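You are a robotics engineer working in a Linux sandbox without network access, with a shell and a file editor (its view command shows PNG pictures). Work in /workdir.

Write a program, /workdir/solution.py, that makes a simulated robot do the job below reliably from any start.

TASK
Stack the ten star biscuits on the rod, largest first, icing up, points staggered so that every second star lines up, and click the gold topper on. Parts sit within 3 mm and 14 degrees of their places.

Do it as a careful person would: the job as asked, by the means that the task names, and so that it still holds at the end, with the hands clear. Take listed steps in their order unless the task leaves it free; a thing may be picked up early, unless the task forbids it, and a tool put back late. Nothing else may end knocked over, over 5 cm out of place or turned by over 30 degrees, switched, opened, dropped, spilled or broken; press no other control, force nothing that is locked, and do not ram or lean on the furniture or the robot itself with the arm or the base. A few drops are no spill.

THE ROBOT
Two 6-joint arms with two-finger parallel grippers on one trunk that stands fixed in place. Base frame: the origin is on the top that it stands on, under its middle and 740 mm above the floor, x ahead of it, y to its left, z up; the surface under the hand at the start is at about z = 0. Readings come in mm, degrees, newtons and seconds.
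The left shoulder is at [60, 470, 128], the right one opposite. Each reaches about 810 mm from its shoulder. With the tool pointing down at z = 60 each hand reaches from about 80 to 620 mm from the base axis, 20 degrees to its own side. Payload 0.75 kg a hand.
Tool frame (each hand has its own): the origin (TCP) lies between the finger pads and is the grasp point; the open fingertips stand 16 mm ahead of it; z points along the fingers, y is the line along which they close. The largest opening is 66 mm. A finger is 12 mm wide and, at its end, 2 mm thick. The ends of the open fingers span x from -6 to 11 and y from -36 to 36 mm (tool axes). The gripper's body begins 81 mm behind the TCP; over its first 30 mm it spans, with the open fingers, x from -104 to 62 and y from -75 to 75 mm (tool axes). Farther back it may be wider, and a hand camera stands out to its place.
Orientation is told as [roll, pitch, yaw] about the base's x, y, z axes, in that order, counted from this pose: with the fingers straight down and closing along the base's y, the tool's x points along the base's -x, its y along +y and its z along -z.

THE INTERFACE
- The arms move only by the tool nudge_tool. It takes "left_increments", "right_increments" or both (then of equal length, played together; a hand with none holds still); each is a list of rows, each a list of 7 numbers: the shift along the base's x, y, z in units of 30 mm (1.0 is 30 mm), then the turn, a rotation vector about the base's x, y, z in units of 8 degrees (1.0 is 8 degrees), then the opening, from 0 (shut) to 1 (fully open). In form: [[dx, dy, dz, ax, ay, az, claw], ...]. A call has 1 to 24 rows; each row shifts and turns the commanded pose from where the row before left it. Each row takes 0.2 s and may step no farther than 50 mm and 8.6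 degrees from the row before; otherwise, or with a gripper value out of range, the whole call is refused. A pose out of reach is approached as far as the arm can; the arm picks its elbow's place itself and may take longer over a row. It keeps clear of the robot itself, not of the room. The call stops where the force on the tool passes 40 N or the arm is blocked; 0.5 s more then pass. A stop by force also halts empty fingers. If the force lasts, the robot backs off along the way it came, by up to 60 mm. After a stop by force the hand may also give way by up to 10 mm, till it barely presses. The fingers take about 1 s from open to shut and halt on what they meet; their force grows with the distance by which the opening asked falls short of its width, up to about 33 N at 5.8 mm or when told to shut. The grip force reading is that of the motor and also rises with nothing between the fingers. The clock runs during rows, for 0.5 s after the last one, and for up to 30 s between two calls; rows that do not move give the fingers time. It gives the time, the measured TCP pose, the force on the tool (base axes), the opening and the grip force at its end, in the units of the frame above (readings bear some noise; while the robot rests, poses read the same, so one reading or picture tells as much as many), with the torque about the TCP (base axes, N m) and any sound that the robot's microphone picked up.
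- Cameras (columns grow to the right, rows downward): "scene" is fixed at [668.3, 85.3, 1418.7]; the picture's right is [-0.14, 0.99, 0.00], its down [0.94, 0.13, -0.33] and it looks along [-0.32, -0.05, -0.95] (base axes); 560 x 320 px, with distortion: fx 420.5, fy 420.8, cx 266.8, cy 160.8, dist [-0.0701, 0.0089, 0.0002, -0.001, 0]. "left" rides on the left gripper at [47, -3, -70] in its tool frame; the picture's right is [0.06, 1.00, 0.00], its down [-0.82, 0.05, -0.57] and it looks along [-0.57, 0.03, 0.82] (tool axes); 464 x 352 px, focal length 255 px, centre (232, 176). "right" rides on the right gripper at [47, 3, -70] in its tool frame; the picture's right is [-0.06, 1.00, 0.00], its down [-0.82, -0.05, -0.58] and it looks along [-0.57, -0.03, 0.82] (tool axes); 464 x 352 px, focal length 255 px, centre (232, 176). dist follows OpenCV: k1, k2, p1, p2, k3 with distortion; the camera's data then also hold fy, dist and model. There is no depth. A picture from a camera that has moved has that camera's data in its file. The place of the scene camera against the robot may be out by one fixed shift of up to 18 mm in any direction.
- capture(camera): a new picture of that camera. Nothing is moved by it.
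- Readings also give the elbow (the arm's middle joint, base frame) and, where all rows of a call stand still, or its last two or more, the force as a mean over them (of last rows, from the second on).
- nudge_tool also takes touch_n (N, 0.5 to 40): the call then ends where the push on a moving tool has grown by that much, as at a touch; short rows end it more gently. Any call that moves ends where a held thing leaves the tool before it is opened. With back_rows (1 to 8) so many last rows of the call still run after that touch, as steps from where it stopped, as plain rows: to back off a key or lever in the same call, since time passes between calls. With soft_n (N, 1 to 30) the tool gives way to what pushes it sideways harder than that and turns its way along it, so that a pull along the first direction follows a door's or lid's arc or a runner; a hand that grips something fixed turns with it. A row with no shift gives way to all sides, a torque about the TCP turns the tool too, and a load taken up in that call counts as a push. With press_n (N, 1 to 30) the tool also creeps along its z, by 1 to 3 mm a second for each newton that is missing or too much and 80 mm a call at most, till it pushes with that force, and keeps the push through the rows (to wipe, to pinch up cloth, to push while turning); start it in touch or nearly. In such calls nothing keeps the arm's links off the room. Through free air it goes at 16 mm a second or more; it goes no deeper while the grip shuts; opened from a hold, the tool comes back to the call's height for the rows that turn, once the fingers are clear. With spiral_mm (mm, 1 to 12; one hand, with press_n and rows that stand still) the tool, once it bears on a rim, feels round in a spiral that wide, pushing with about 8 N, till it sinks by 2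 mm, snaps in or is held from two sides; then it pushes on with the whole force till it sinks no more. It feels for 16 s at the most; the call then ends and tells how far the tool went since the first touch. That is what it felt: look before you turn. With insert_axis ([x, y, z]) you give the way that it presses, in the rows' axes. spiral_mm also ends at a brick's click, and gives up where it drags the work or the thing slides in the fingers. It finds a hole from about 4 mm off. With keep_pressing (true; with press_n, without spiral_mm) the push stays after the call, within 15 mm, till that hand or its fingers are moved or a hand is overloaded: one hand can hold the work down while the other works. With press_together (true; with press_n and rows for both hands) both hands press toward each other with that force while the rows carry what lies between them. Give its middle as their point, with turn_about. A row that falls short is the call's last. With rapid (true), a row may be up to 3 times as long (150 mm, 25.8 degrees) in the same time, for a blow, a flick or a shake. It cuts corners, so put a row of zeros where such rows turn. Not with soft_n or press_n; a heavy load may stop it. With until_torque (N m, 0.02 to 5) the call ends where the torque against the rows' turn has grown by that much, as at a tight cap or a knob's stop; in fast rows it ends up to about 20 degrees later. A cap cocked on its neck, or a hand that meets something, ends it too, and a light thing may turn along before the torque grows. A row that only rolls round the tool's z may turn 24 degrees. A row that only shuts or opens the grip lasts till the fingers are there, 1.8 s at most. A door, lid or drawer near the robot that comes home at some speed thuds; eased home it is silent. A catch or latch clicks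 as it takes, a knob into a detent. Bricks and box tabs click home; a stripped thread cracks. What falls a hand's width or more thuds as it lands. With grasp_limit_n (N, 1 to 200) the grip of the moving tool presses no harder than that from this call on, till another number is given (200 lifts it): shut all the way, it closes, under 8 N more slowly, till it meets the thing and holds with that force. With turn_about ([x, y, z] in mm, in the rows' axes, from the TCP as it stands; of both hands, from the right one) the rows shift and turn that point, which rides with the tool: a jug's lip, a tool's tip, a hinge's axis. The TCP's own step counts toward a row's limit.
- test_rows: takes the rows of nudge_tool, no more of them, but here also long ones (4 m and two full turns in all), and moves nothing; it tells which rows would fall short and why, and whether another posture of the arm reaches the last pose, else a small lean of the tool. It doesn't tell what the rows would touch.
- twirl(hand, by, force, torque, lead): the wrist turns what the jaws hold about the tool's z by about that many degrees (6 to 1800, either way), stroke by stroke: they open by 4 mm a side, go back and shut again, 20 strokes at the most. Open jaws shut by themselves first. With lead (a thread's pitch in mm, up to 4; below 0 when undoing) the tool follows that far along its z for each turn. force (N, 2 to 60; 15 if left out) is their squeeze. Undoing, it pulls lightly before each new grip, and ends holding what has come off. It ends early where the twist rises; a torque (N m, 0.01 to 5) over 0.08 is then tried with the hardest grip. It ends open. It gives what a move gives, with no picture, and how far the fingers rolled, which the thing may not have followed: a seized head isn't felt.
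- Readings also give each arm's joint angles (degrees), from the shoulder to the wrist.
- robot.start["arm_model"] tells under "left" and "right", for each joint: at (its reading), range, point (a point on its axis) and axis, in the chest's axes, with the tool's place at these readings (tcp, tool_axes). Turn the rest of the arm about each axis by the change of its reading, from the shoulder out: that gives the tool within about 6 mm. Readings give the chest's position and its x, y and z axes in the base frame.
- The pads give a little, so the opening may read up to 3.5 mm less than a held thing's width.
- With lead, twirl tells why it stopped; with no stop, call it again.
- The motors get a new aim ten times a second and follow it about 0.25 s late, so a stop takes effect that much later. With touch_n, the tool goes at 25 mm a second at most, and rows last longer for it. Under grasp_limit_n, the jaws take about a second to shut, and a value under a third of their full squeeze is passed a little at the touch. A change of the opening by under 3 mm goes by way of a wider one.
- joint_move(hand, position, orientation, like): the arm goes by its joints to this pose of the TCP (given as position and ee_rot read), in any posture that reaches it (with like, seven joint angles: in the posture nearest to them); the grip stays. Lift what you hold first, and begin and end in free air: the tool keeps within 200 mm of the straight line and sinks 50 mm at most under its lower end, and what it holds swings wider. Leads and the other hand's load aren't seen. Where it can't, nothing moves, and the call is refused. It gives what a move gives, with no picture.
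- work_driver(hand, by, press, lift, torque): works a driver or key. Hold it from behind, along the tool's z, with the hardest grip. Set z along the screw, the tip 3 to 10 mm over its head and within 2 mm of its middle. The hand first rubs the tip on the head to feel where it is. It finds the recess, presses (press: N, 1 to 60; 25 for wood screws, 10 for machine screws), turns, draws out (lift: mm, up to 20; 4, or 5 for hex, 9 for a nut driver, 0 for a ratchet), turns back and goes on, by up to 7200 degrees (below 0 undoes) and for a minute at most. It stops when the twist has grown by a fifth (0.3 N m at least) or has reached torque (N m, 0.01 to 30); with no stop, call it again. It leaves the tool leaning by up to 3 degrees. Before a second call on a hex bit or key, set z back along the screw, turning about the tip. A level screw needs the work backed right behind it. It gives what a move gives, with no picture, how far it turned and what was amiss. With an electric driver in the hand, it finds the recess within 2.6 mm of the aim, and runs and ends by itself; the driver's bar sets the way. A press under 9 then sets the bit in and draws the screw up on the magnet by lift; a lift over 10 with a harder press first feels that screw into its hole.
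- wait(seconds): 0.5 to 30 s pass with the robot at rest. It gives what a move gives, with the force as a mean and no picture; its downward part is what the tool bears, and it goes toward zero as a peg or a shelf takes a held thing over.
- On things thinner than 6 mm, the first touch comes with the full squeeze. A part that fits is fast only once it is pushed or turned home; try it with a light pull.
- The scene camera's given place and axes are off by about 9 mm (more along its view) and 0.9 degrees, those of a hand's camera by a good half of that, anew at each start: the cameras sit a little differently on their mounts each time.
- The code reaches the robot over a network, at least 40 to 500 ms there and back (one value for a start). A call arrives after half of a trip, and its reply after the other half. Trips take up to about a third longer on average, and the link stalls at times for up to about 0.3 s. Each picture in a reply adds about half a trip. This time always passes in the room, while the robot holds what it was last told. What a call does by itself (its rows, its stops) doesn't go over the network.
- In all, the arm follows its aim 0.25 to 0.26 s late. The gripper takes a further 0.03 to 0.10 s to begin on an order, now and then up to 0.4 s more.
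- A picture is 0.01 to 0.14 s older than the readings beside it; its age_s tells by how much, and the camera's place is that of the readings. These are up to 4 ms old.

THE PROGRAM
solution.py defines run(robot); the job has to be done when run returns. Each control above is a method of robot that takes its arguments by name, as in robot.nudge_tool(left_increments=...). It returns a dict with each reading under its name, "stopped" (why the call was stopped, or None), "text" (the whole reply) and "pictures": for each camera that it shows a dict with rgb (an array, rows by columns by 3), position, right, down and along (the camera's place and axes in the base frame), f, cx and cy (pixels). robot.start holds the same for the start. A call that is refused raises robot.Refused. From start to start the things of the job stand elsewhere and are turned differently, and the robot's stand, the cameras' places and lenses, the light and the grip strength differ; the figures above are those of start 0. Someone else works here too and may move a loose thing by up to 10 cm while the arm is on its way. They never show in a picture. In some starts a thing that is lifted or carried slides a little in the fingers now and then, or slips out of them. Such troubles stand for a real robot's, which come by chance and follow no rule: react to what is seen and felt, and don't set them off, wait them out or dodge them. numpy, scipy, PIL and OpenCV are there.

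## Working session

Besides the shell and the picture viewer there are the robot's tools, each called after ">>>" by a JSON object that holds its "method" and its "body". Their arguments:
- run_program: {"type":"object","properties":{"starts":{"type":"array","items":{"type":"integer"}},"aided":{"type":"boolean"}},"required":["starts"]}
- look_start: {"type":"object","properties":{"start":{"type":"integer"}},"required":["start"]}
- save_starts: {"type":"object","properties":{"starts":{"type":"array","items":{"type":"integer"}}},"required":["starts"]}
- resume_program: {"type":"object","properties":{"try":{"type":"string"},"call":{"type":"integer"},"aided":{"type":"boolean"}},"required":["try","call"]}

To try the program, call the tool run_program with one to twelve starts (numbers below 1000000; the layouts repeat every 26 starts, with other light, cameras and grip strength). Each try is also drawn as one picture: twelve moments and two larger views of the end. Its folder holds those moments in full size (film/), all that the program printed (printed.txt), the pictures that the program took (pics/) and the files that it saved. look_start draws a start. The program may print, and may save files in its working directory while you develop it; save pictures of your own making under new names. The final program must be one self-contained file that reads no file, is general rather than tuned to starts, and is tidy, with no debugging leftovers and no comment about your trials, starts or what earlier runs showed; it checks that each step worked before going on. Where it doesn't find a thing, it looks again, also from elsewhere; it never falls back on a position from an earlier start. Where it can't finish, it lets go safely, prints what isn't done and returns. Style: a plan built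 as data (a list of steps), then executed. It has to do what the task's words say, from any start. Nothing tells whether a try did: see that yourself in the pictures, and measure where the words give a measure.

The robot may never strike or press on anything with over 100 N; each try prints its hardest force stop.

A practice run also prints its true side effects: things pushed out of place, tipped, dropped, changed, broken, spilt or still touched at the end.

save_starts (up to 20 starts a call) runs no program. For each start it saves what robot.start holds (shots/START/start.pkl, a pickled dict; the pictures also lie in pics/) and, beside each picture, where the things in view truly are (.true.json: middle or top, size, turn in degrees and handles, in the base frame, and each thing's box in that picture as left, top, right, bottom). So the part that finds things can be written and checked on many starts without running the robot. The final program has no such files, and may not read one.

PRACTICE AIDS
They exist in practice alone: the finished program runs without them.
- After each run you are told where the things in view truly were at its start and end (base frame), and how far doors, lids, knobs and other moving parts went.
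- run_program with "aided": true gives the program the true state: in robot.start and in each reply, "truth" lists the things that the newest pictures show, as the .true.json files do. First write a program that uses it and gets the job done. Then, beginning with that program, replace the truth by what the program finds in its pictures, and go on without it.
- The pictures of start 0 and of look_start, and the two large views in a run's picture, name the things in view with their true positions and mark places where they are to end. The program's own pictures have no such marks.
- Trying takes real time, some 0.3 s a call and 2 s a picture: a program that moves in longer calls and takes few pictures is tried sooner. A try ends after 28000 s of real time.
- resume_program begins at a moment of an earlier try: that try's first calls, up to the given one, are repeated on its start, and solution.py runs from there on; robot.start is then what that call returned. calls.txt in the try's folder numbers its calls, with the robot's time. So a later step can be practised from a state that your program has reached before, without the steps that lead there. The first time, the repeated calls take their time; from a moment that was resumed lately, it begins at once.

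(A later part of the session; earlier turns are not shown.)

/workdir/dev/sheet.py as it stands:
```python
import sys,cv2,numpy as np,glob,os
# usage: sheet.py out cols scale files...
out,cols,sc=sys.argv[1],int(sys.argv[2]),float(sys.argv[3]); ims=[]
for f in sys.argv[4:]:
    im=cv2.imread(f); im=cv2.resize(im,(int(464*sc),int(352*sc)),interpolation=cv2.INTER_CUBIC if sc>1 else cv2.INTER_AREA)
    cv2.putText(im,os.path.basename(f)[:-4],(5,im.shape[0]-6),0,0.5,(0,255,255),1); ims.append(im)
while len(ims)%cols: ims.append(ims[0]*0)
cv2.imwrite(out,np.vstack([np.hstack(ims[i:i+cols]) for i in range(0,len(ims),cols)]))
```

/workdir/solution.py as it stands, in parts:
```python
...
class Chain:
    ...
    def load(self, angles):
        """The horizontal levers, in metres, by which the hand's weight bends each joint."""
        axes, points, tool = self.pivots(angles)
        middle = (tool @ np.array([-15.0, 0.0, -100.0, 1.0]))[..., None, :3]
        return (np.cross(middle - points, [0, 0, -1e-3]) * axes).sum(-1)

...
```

>>> {"method": "run_program", "body": {"starts": [170,171,172,173,174,175,176,177,178,181]}}

```text
start 170: the program ran to its end; ended at 782 s after 539 calls; force stops 0; side effects: none; picture: runs/066_start170/film.png
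truly, at the start (base frame, mm): biscuit tree stand middle [268.0, -31.0, 77.0], turned 8.0 degrees; iced star biscuit middle [309.0, -296.0, 6.0], turned 97.0 degrees; iced star biscuit middle [239.0, 168.0, 6.0], turned 101.0 degrees; iced star biscuit middle [407.0, 214.0, 6.0], turned -154.0 degrees; iced star biscuit middle [149.0, -201.0, 6.0], turned 102.0 degrees; iced star biscuit middle [141.0, 303.0, 6.0], turned -173.0 degrees; iced star biscuit middle [460.0, -390.0, 6.0], turned -10.0 degrees; iced star biscuit middle [519.0, 21.0, 6.0], turned 127.0 degrees; iced star biscuit middle [517.0, -148.0, 6.0], turned -65.0 degrees; iced star biscuit middle [293.0, 392.0, 6.0], turned 20.0 degrees; iced star biscuit middle [618.0, 58.0, 6.0], turned -83.0 degrees; star topper middle [108.0, 196.0, 23.0], turned 109.0 degrees
truly, at the end (base frame, mm): biscuit tree stand middle [267.0, -32.0, 77.0], turned 8.0 degrees; iced star biscuit middle [262.0, -32.0, 28.0], turned 98.0 degrees; iced star biscuit middle [268.0, -26.0, 40.0], turned -10.0 degrees; iced star biscuit middle [267.0, -36.0, 52.0], turned 170.0 degrees; iced star biscuit middle [264.0, -34.0, 64.0], turned 134.0 degrees; iced star biscuit middle [266.0, -28.0, 76.0], turned 26.0 degrees; iced star biscuit middle [265.0, -29.0, 88.0], turned 62.0 degrees; iced star biscuit middle [264.0, -32.0, 100.0], turned 98.0 degrees; iced star biscuit middle [267.0, -29.0, 112.0], turned -8.0 degrees; iced star biscuit middle [266.0, -29.0, 124.0], turned 26.0 degrees; iced star biscuit middle [269.0, -32.0, 136.0], turned -81.0 degrees; star topper middle [267.0, -32.0, 166.0], turned 120.0 degrees

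start 171: the program ran to its end; ended at 794 s after 478 calls; force stops 0; side effects: none; picture: runs/066_start171/film.png
truly, at the start (base frame, mm): biscuit tree stand middle [286.0, 33.0, 77.0], turned 101.0 degrees; iced star biscuit middle [156.0, -303.0, 6.0], turned -60.0 degrees; iced star biscuit middle [280.0, 251.0, 6.0], turned 7.0 degrees; iced star biscuit middle [481.0, 360.0, 6.0], turned -158.0 degrees; iced star biscuit middle [527.0, -83.0, 6.0], turned -173.0 degrees; iced star biscuit middle [221.0, 494.0, 6.0], turned 11.0 degrees; iced star biscuit middle [324.0, -170.0, 6.0], turned 3.0 degrees; iced star biscuit middle [601.0, 157.0, 6.0], turned 103.0 degrees; iced star biscuit middle [422.0, -250.0, 6.0], turned -56.0 degrees; iced star biscuit middle [419.0, 162.0, 6.0], turned -53.0 degrees; iced star biscuit middle [496.0, 63.0, 6.0], turned 149.0 degrees; star topper middle [71.0, 188.0, 23.0], turned -91.0 degrees
truly, at the end (base frame, mm): biscuit tree stand middle [285.0, 31.0, 77.0], turned 101.0 degrees; iced star biscuit middle [284.0, 26.0, 28.0], turned 158.0 degrees; iced star biscuit middle [281.0, 35.0, 40.0], turned 50.0 degrees; iced star biscuit middle [284.0, 27.0, 52.0], turned 158.0 degrees; iced star biscuit middle [286.0, 26.0, 64.0], turned -166.0 degrees; iced star biscuit middle [281.0, 32.0, 76.0], turned 86.0 degrees; iced star biscuit middle [283.0, 33.0, 88.0], turned 50.0 degrees; iced star biscuit middle [282.0, 31.0, 100.0], turned 86.0 degrees; iced star biscuit middle [286.0, 33.0, 112.0], turned -22.0 degrees; iced star biscuit middle [287.0, 33.0, 124.0], turned -58.0 degrees; iced star biscuit middle [283.0, 30.0, 136.0], turned 122.0 degrees; star topper middle [285.0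, 31.0, 166.0], turned -61.0 degrees

start 172: the program ran to its end; ended at 794 s after 526 calls; force stops 0; side effects: none; picture: runs/066_start172/film.png
truly, at the start (base frame, mm): biscuit tree stand middle [290.0, -25.0, 77.0], turned -94.0 degrees; iced star biscuit middle [254.0, -463.0, 6.0], turned 96.0 degrees; iced star biscuit middle [107.0, 146.0, 6.0], turned 92.0 degrees; iced star biscuit middle [373.0, 383.0, 6.0], turned 166.0 degrees; iced star biscuit middle [405.0, -217.0, 6.0], turned -85.0 degrees; iced star biscuit middle [597.0, 140.0, 6.0], turned -125.0 degrees; iced star biscuit middle [255.0, -274.0, 6.0], turned -137.0 degrees; iced star biscuit middle [416.0, 112.0, 6.0], turned -126.0 degrees; iced star biscuit middle [146.0, -257.0, 6.0], turned 60.0 degrees; iced star biscuit middle [417.0, -20.0, 6.0], turned -59.0 degrees; iced star biscuit middle [512.0, -265.0, 6.0], turned 119.0 degrees; star topper middle [303.0, 163.0, 23.0], turned 82.0 degrees
truly, at the end (base frame, mm): biscuit tree stand middle [290.0, -26.0, 77.0], turned -94.0 degrees; iced star biscuit middle [284.0, -25.0, 28.0], turned 86.0 degrees; iced star biscuit middle [286.0, -22.0, 40.0], turned 52.0 degrees; iced star biscuit middle [286.0, -26.0, 52.0], turned 87.0 degrees; iced star biscuit middle [291.0, -21.0, 64.0], turned -21.0 degrees; iced star biscuit middle [293.0, -28.0, 76.0], turned -129.0 degrees; iced star biscuit middle [291.0, -29.0, 88.0], turned -165.0 degrees; iced star biscuit middle [293.0, -28.0, 100.0], turned -128.0 degrees; iced star biscuit middle [291.0, -28.0, 112.0], turned -165.0 degrees; iced star biscuit middle [292.0, -27.0, 124.0], turned -129.0 degrees; iced star biscuit middle [290.0, -28.0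, 136.0], turned -165.0 degrees; star topper middle [290.0, -25.0, 166.0], turned 120.0 degrees; separator plate middle [180.0, 800.0, 24.0], turned -90.0 degrees

start 173: the program ran to its end; ended at 865 s after 541 calls; force stops 0; side effects: none; picture: runs/066_start173/film.png
truly, at the start (base frame, mm): biscuit tree stand middle [257.0, -20.0, 77.0], turned -89.0 degrees; iced star biscuit middle [242.0, -345.0, 6.0], turned 162.0 degrees; iced star biscuit middle [78.0, 125.0, 6.0], turned 160.0 degrees; iced star biscuit middle [340.0, 285.0, 6.0], turned 1.0 degrees; iced star biscuit middle [497.0, -157.0, 6.0], turned 169.0 degrees; iced star biscuit middle [291.0, 137.0, 6.0], turned -30.0 degrees; iced star biscuit middle [266.0, -216.0, 6.0], turned 89.0 degrees; iced star biscuit middle [515.0, -12.0, 6.0], turned 138.0 degrees; iced star biscuit middle [486.0, -430.0, 6.0], turned 134.0 degrees; iced star biscuit middle [411.0, 42.0, 6.0], turned -90.0 degrees; iced star biscuit middle [389.0, -26.0, 6.0], turned -132.0 degrees; star topper middle [103.0, -45.0, 23.0], turned -117.0 degrees
truly, at the end (base frame, mm): biscuit tree stand middle [255.0, -27.0, 77.0], turned -91.0 degrees; iced star biscuit middle [251.0, -29.0, 28.0], turned 115.0 degrees; iced star biscuit middle [253.0, -31.0, 40.0], turned 150.0 degrees; iced star biscuit middle [260.0, -27.0, 52.0], turned -102.0 degrees; iced star biscuit middle [258.0, -30.0, 64.0], turned -138.0 degrees; iced star biscuit middle [258.0, -24.0, 76.0], turned -29.0 degrees; iced star biscuit middle [254.0, -30.0, 88.0], turned 148.0 degrees; iced star biscuit middle [253.0, -28.0, 100.0], turned 112.0 degrees; iced star biscuit middle [257.0, -29.0, 112.0], turned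 -145.0 degrees; iced star biscuit middle [258.0, -28.0, 124.0], turned -100.0 degrees; iced star biscuit middle [257.0, -26.0, 136.0], turned -67.0 degrees; star topper middle [255.0, -27.0, 166.0], turned -105.0 degrees

start 174: the program ran to its end; ended at 454 s after 212 calls; force stops 0; side effects: none; picture: runs/066_start174/film.png
truly, at the start (base frame, mm): biscuit tree stand middle [261.0, -4.0, 77.0], turned -91.0 degrees; iced star biscuit middle [57.0, -295.0, 6.0], turned -176.0 degrees; iced star biscuit middle [198.0, 161.0, 6.0], turned -91.0 degrees; iced star biscuit middle [370.0, 377.0, 6.0], turned -86.0 degrees; iced star biscuit middle [296.0, -157.0, 6.0], turned 120.0 degrees; iced star biscuit middle [153.0, 345.0, 6.0], turned -19.0 degrees; iced star biscuit middle [249.0, -354.0, 6.0], turned -108.0 degrees; iced star biscuit middle [510.0, 107.0, 6.0], turned 161.0 degrees; iced star biscuit middle [349.0, -434.0, 6.0], turned 139.0 degrees; iced star biscuit middle [382.0, 153.0, 6.0], turned 13.0 degrees; iced star biscuit middle [405.0, -204.0, 6.0], turned 105.0 degrees; star topper middle [110.0, -54.0, 23.0], turned 179.0 degrees
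truly, at the end (base frame, mm): biscuit tree stand middle [261.0, -4.0, 77.0], turned -91.0 degrees; iced star biscuit middle [67.0, -370.0, 6.0], turned -174.0 degrees; iced star biscuit middle [198.0, 161.0, 6.0], turned -91.0 degrees; iced star biscuit middle [370.0, 377.0, 6.0], turned -86.0 degrees; iced star biscuit middle [296.0, -157.0, 6.0], turned 120.0 degrees; iced star biscuit middle [153.0, 345.0, 6.0], turned -19.0 degrees; iced star biscuit middle [249.0, -354.0, 6.0], turned -108.0 degrees; iced star biscuit middle [510.0, 107.0, 6.0], turned 161.0 degrees; iced star biscuit middle [349.0, -434.0, 6.0], turned 139.0 degrees; iced star biscuit middle [382.0, 153.0, 6.0], turned 13.0 degrees; iced star biscuit middle [405.0, -204.0, 6.0], turned 105.0 degrees; star topper middle [110.0, -54.0, 23.0], turned 179.0 degrees
Stopped: no arm reaches star 1. Not done: stacking star 1, stacking star 2, stacking star 3, stacking star 4, stacking star 5, stacking star 6, stacking star 7, stacking star 8, stacking star 9, stacking star 10, clicking the topper on, taking the hands clear.

start 175: the program ran to its end; ended at 735 s after 486 calls; force stops 0; side effects: none; picture: runs/066_start175/film.png
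truly, at the start (base frame, mm): biscuit tree stand middle [269.0, 73.0, 77.0], turned 84.0 degrees; iced star biscuit middle [34.0, -227.0, 6.0], turned -98.0 degrees; iced star biscuit middle [285.0, 259.0, 6.0], turned 54.0 degrees; iced star biscuit middle [464.0, 170.0, 6.0], turned -103.0 degrees; iced star biscuit middle [379.0, -106.0, 6.0], turned 53.0 degrees; iced star biscuit middle [275.0, 416.0, 6.0], turned 163.0 degrees; iced star biscuit middle [229.0, -121.0, 6.0], turned -68.0 degrees; iced star biscuit middle [447.0, 28.0, 6.0], turned -123.0 degrees; iced star biscuit middle [134.0, -349.0, 6.0], turned -36.0 degrees; iced star biscuit middle [400.0, 415.0, 6.0], turned 175.0 degrees; iced star biscuit middle [294.0, -257.0, 6.0], turned -29.0 degrees; star topper middle [429.0, 306.0, 23.0], turned 81.0 degrees
truly, at the end (base frame, mm): biscuit tree stand middle [272.0, 72.0, 77.0], turned 82.0 degrees; iced star biscuit middle [278.0, 75.0, 28.0], turned -60.0 degrees; iced star biscuit middle [274.0, 77.0, 40.0], turned -24.0 degrees; iced star biscuit middle [276.0, 69.0, 52.0], turned -132.0 degrees; iced star biscuit middle [269.0, 75.0, 64.0], turned 47.0 degrees; iced star biscuit middle [275.0, 70.0, 76.0], turned -131.0 degrees; iced star biscuit middle [275.0, 72.0, 88.0], turned -95.0 degrees; iced star biscuit middle [274.0, 71.0, 100.0], turned -131.0 degrees; iced star biscuit middle [270.0, 71.0, 112.0], turned 121.0 degrees; iced star biscuit middle [272.0, 71.0, 124.0], turned 158.0 degrees; iced star biscuit middle [274.0, 74.0, 136.0], turned -23.0 degrees; star topper middle [272.0, 72.0, 166.0], turned 120.0 degrees

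start 176: the program ran to its end; ended at 757 s after 503 calls; force stops 0; side effects: none; picture: runs/066_start176/film.png
truly, at the start (base frame, mm): biscuit tree stand middle [276.0, -72.0, 77.0], turned -94.0 degrees; iced star biscuit middle [235.0, -418.0, 6.0], turned -30.0 degrees; iced star biscuit middle [279.0, 118.0, 6.0], turned 70.0 degrees; iced star biscuit middle [496.0, 212.0, 6.0], turned -69.0 degrees; iced star biscuit middle [508.0, -163.0, 6.0], turned -36.0 degrees; iced star biscuit middle [247.0, 290.0, 6.0], turned -99.0 degrees; iced star biscuit middle [238.0, -255.0, 6.0], turned 138.0 degrees; iced star biscuit middle [577.0, -11.0, 6.0], turned -61.0 degrees; iced star biscuit middle [504.0, -311.0, 6.0], turned -123.0 degrees; iced star biscuit middle [468.0, 100.0, 6.0], turned -19.0 degrees; iced star biscuit middle [406.0, -35.0, 6.0], turned 2.0 degrees; star topper middle [163.0, 63.0, 23.0], turned -84.0 degrees
truly, at the end (base frame, mm): biscuit tree stand middle [276.0, -72.0, 77.0], turned -94.0 degrees; iced star biscuit middle [278.0, -77.0, 28.0], turned -159.0 degrees; iced star biscuit middle [274.0, -67.0, 40.0], turned 21.0 degrees; iced star biscuit middle [281.0, -71.0, 52.0], turned -87.0 degrees; iced star biscuit middle [279.0, -69.0, 64.0], turned -51.0 degrees; iced star biscuit middle [277.0, -68.0, 76.0], turned -15.0 degrees; iced star biscuit middle [275.0, -75.0, 88.0], turned 165.0 degrees; iced star biscuit middle [277.0, -69.0, 100.0], turned -15.0 degrees; iced star biscuit middle [278.0, -73.0, 112.0], turned -124.0 degrees; iced star biscuit middle [277.0, -69.0, 124.0], turned -14.0 degrees; iced star biscuit middle [278.0, -71.0, 136.0], turned -50.0 degrees; star topper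 middle [276.0, -72.0, 166.0], turned -121.0 degrees; separator plate middle [180.0, 800.0, 24.0], turned -90.0 degrees

start 177: the program ran to its end; ended at 762 s after 528 calls; force stops 0; side effects: none; picture: runs/066_start177/film.png
truly, at the start (base frame, mm): biscuit tree stand middle [302.0, -60.0, 77.0], turned -93.0 degrees; iced star biscuit middle [588.0, -368.0, 6.0], turned -133.0 degrees; iced star biscuit middle [295.0, 146.0, 6.0], turned 111.0 degrees; iced star biscuit middle [545.0, 198.0, 6.0], turned 52.0 degrees; iced star biscuit middle [217.0, -266.0, 6.0], turned 61.0 degrees; iced star biscuit middle [123.0, 343.0, 6.0], turned -22.0 degrees; iced star biscuit middle [440.0, -190.0, 6.0], turned 21.0 degrees; iced star biscuit middle [427.0, 157.0, 6.0], turned 90.0 degrees; iced star biscuit middle [393.0, -389.0, 6.0], turned -153.0 degrees; iced star biscuit middle [253.0, 280.0, 6.0], turned -93.0 degrees; iced star biscuit middle [472.0, 24.0, 6.0], turned 32.0 degrees; star topper middle [95.0, 10.0, 23.0], turned -134.0 degrees
truly, at the end (base frame, mm): biscuit tree stand middle [300.0, -61.0, 77.0], turned -92.0 degrees; iced star biscuit middle [299.0, -56.0, 28.0], turned 16.0 degrees; iced star biscuit middle [295.0, -64.0, 40.0], turned 123.0 degrees; iced star biscuit middle [295.0, -60.0, 52.0], turned 88.0 degrees; iced star biscuit middle [301.0, -58.0, 64.0], turned -20.0 degrees; iced star biscuit middle [298.0, -64.0, 76.0], turned 161.0 degrees; iced star biscuit middle [297.0, -59.0, 88.0], turned 53.0 degrees; iced star biscuit middle [296.0, -61.0, 100.0], turned 89.0 degrees; iced star biscuit middle [302.0, -61.0, 112.0], turned -91.0 degrees; iced star biscuit middle [299.0,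 -59.0, 124.0], turned 17.0 degrees; iced star biscuit middle [299.0, -60.0, 136.0], turned 53.0 degrees; star topper middle [300.0, -61.0, 166.0], turned -119.0 degrees; separator plate middle [180.0, 800.0, 24.0], turned -90.0 degrees

start 178: the program ran to its end; ended at 903 s after 557 calls; force stops 0; side effects: none; picture: runs/066_start178/film.png
truly, at the start (base frame, mm): biscuit tree stand middle [174.0, 16.0, 77.0], turned -79.0 degrees; iced star biscuit middle [90.0, -309.0, 6.0], turned 102.0 degrees; iced star biscuit middle [70.0, 186.0, 6.0], turned 160.0 degrees; iced star biscuit middle [364.0, 354.0, 6.0], turned -92.0 degrees; iced star biscuit middle [446.0, -218.0, 6.0], turned 178.0 degrees; iced star biscuit middle [158.0, 321.0, 6.0], turned -109.0 degrees; iced star biscuit middle [223.0, -180.0, 6.0], turned 65.0 degrees; iced star biscuit middle [475.0, 199.0, 6.0], turned -12.0 degrees; iced star biscuit middle [409.0, -114.0, 6.0], turned 156.0 degrees; iced star biscuit middle [232.0, 178.0, 6.0], turned -36.0 degrees; iced star biscuit middle [301.0, -280.0, 6.0], turned 74.0 degrees; star topper middle [297.0, 99.0, 23.0], turned -174.0 degrees
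truly, at the end (base frame, mm): biscuit tree stand middle [172.0, 15.0, 77.0], turned -79.0 degrees; iced star biscuit middle [172.0, 9.0, 28.0], turned -174.0 degrees; iced star biscuit middle [169.0, 10.0, 40.0], turned 149.0 degrees; iced star biscuit middle [177.0, 14.0, 52.0], turned -102.0 degrees; iced star biscuit middle [175.0, 12.0, 64.0], turned -138.0 degrees; iced star biscuit middle [169.0, 13.0, 76.0], turned 114.0 degrees; iced star biscuit middle [169.0, 15.0, 88.0], turned 78.0 degrees; iced star biscuit middle [174.0, 17.0, 100.0], turned -32.0 degrees; iced star biscuit middle [174.0, 13.0, 112.0], turned -140.0 degrees; iced star biscuit middle [174.0, 17.0, 124.0], turned -32.0 degrees; iced star biscuit middle [172.0, 13.0, 136.0], turned 149.0 degrees; star topper middle [172.0, 15.0, 166.0], turned 104.0 degrees

start 181: the program ran to its end; ended at 868 s after 510 calls; force stops 0; side effects: none; picture: runs/066_start181/film.png
truly, at the start (base frame, mm): biscuit tree stand middle [165.0, 78.0, 77.0], turned -95.0 degrees; iced star biscuit middle [34.0, -299.0, 6.0], turned 101.0 degrees; iced star biscuit middle [172.0, 261.0, 6.0], turned -30.0 degrees; iced star biscuit middle [376.0, 371.0, 6.0], turned -84.0 degrees; iced star biscuit middle [297.0, -123.0, 6.0], turned -143.0 degrees; iced star biscuit middle [204.0, 504.0, 6.0], turned -160.0 degrees; iced star biscuit middle [106.0, -165.0, 6.0], turned 107.0 degrees; iced star biscuit middle [414.0, 254.0, 6.0], turned 19.0 degrees; iced star biscuit middle [241.0, -265.0, 6.0], turned -158.0 degrees; iced star biscuit middle [449.0, -67.0, 6.0], turned -126.0 degrees; iced star biscuit middle [324.0, 53.0, 6.0], turned 24.0 degrees; star topper middle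 [298.0, 160.0, 23.0], turned -141.0 degrees
truly, at the end (base frame, mm): biscuit tree stand middle [163.0, 79.0, 77.0], turned -92.0 degrees; iced star biscuit middle [169.0, 78.0, 28.0], turned -97.0 degrees; iced star biscuit middle [158.0, 80.0, 40.0], turned 83.0 degrees; iced star biscuit middle [168.0, 79.0, 52.0], turned -97.0 degrees; iced star biscuit middle [166.0, 77.0, 64.0], turned -133.0 degrees; iced star biscuit middle [167.0, 79.0, 76.0], turned -97.0 degrees; iced star biscuit middle [162.0, 76.0, 88.0], turned 155.0 degrees; iced star biscuit middle [165.0, 82.0, 100.0], turned -25.0 degrees; iced star biscuit middle [165.0, 80.0, 112.0], turned -62.0 degrees; iced star biscuit middle [165.0, 78.0, 124.0], turned -98.0 degrees; iced star biscuit middle [161.0, 79.0, 136.0], turned 82.0 degrees; star topper middle [163.0, 79.0, 166.0], turned 120.0 degrees
```

```bash
cd /workdir; sed -n '50,80p' runs/066_start174/calls.txt | tr '\n' ';'; python dev/sheet.py tmp/a.png 4 1 $(ls runs/066_start174/pics/*.png | grep -v /000_ | sort -t/ -k4 -n | sed -n '25,36p')
```

```text
50 87.2 s nudge_tool;51 87.6 s capture;52 91.2 s nudge_tool;53 105.4 s nudge_tool;54 107.3 s nudge_tool;55 107.7 s capture;56 109.9 s nudge_tool;57 112.2 s nudge_tool;58 114.2 s nudge_tool;59 114.5 s capture;60 117.3 s nudge_tool;61 117.6 s capture;62 124.0 s nudge_tool;63 124.3 s capture;64 127.2 s nudge_tool;65 127.5 s capture;66 131.0 s nudge_tool;67 131.4 s capture;68 132.8 s nudge_tool;69 133.1 s capture;70 135.8 s nudge_tool;71 136.3 s capture;72 139.2 s nudge_tool;73 139.6 s capture;74 142.4 s nudge_tool;75 142.7 s capture;76 146.1 s nudge_tool;77 146.3 s capture;78 147.8 s nudge_tool;79 148.1 s capture;80 150.8 s nudge_tool;
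```

View /workdir/tmp/a.png

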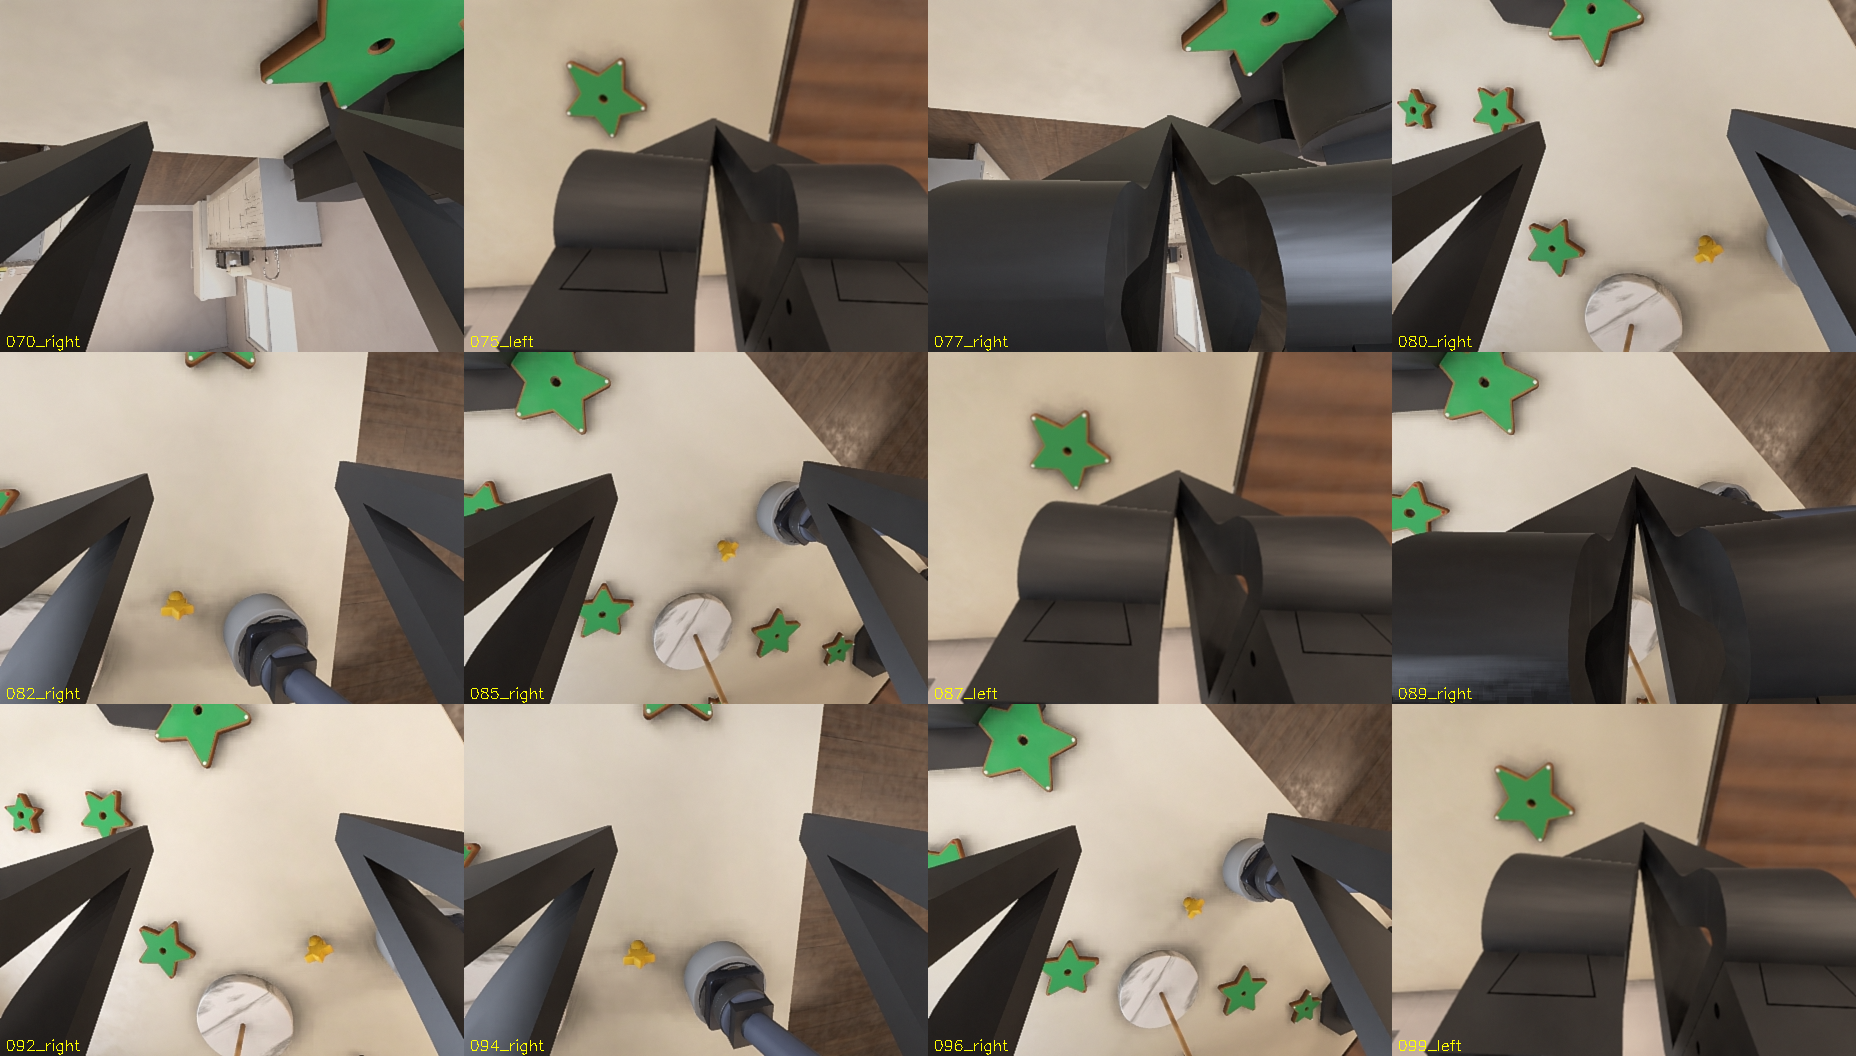

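View /workdir/runs/066_start173/film.png

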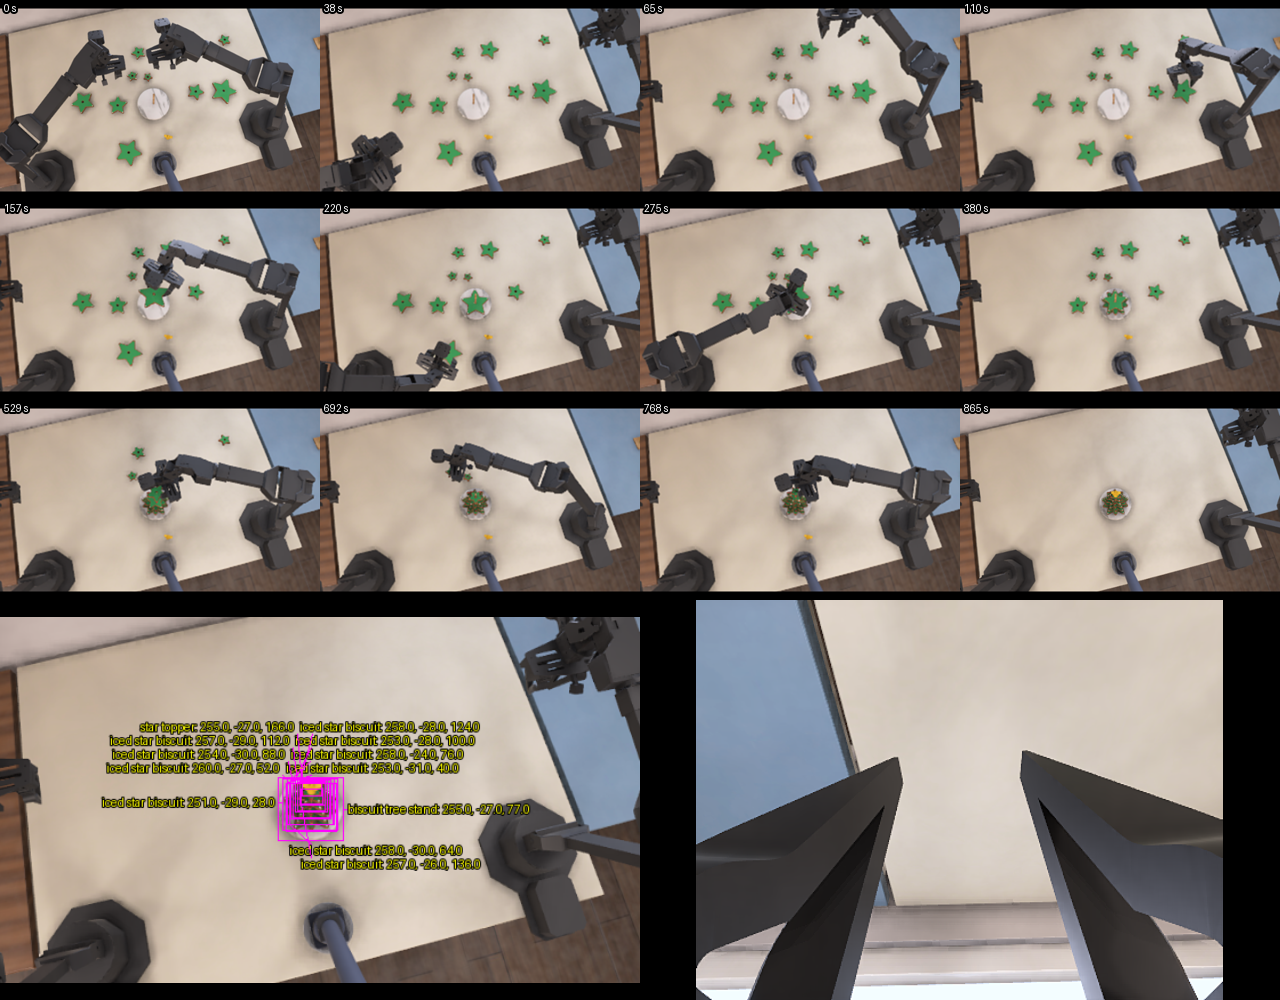

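```bash
cd /workdir && cmp solution.py runs/066_start170/solution.py && echo same && python - <<'E'
import numpy as np,glob,json,os,subprocess
Y={170:[98,-10,170,134,26,62,98,-8,26,-81],171:[158,50,158,-166,86,50,86,-22,-58,122],172:[86,52,87,-21,-129,-165,-128,-165,-129,-165],173:[115,150,-102,-138,-29,148,112,-145,-100,-67],175:[-60,-24,-132,47,-131,-95,-131,121,158,-23],176:[-159,21,-87,-51,-15,165,-15,-124,-14,-50],177:[16,123,88,-20,161,53,89,-91,17,53],178:[-174,149,-102,-138,114,78,-32,-140,-32,149],181:[-97,83,-97,-133,-97,155,-25,-62,-98,82]}
import cv2; ims=[]
for s,y in Y.items():
    e=(np.array(y)-y[0]-36*np.arange(10)+36)%72-36
    fs=sorted((f for f in glob.glob(f'runs/066_start{s}/pics/*.png') if '/000_' not in f),key=lambda f:int(os.path.basename(f).split('_')[0]))
    J=[json.load(open(f[:-3]+'json')) for f in fs]; P=np.array([j['position']+list(100*np.array(j['along'])) for j in J])
    hit=[i for i in range(24,len(P)) if np.linalg.norm(P[:24]-P[i],axis=1).min()<14]
    first=[i for i in hit if i-1 not in hit]
    print(s,'worst stagger',np.abs(e).max(),'searches',first)
    for i in first:
        for j in range(i-5,i+1):
            im=cv2.resize(cv2.imread(fs[j]),(250,190),interpolation=cv2.INTER_AREA); cv2.putText(im,f'{s}:{j}',(4,184),0,.5,(0,255,255),1); ims.append(im)
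cv2.imwrite('tmp/a.png',np.vstack([np.hstack(ims[i:i+6]) for i in range(0,len(ims),6)]))
E
```

```text
same
170 worst stagger 2 searches [45, 50, 57]
171 worst stagger 0 searches []
172 worst stagger 2 searches []
173 worst stagger 8 searches []
175 worst stagger 2 searches []
176 worst stagger 1 searches [44]
177 worst stagger 1 searches [67]
178 worst stagger 2 searches [34, 39, 44, 48]
181 worst stagger 1 searches []
```

View /workdir/tmp/a.png

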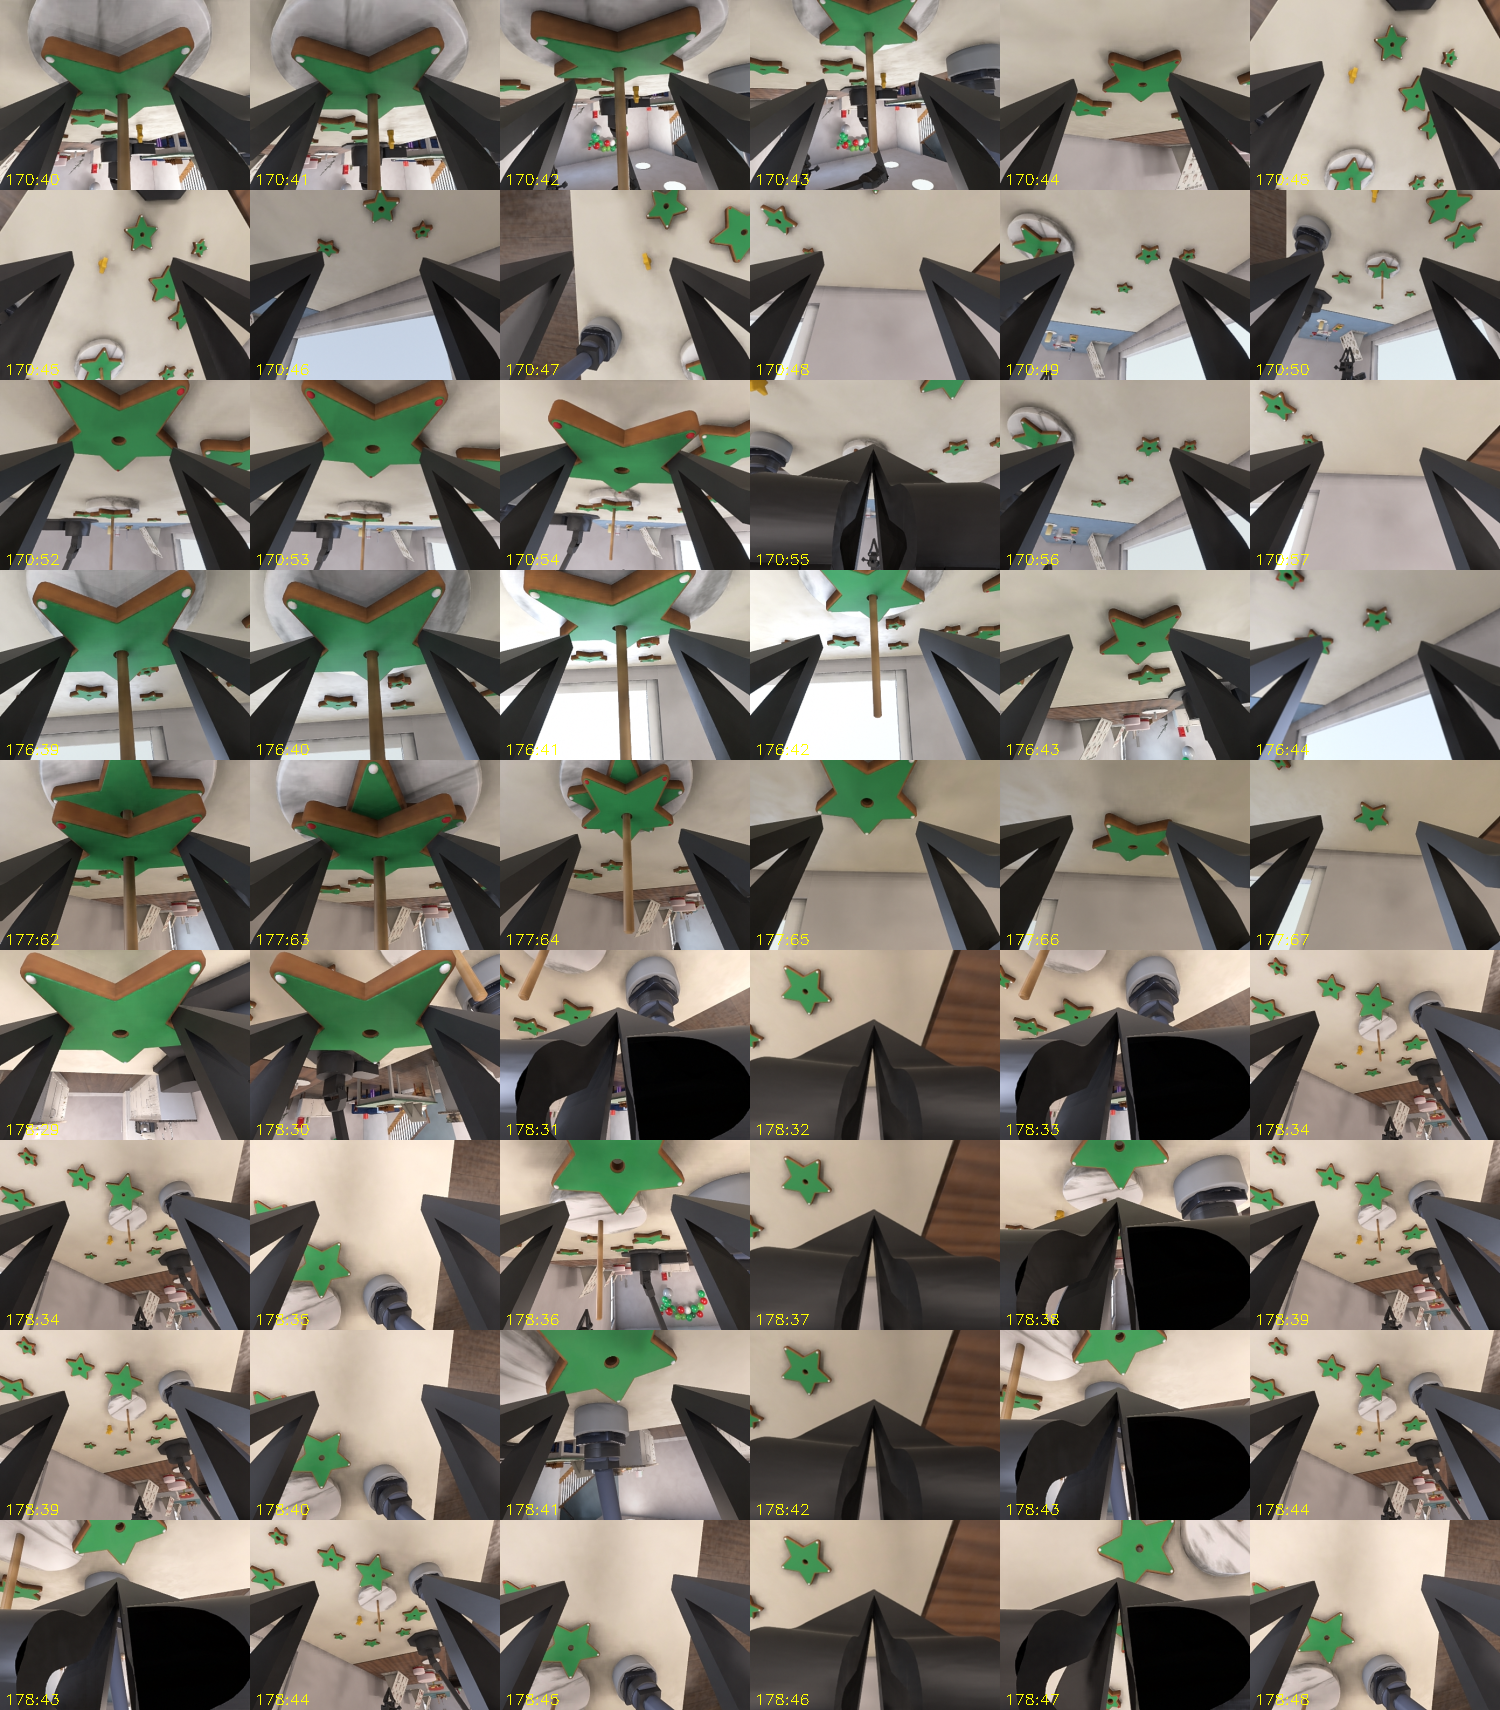

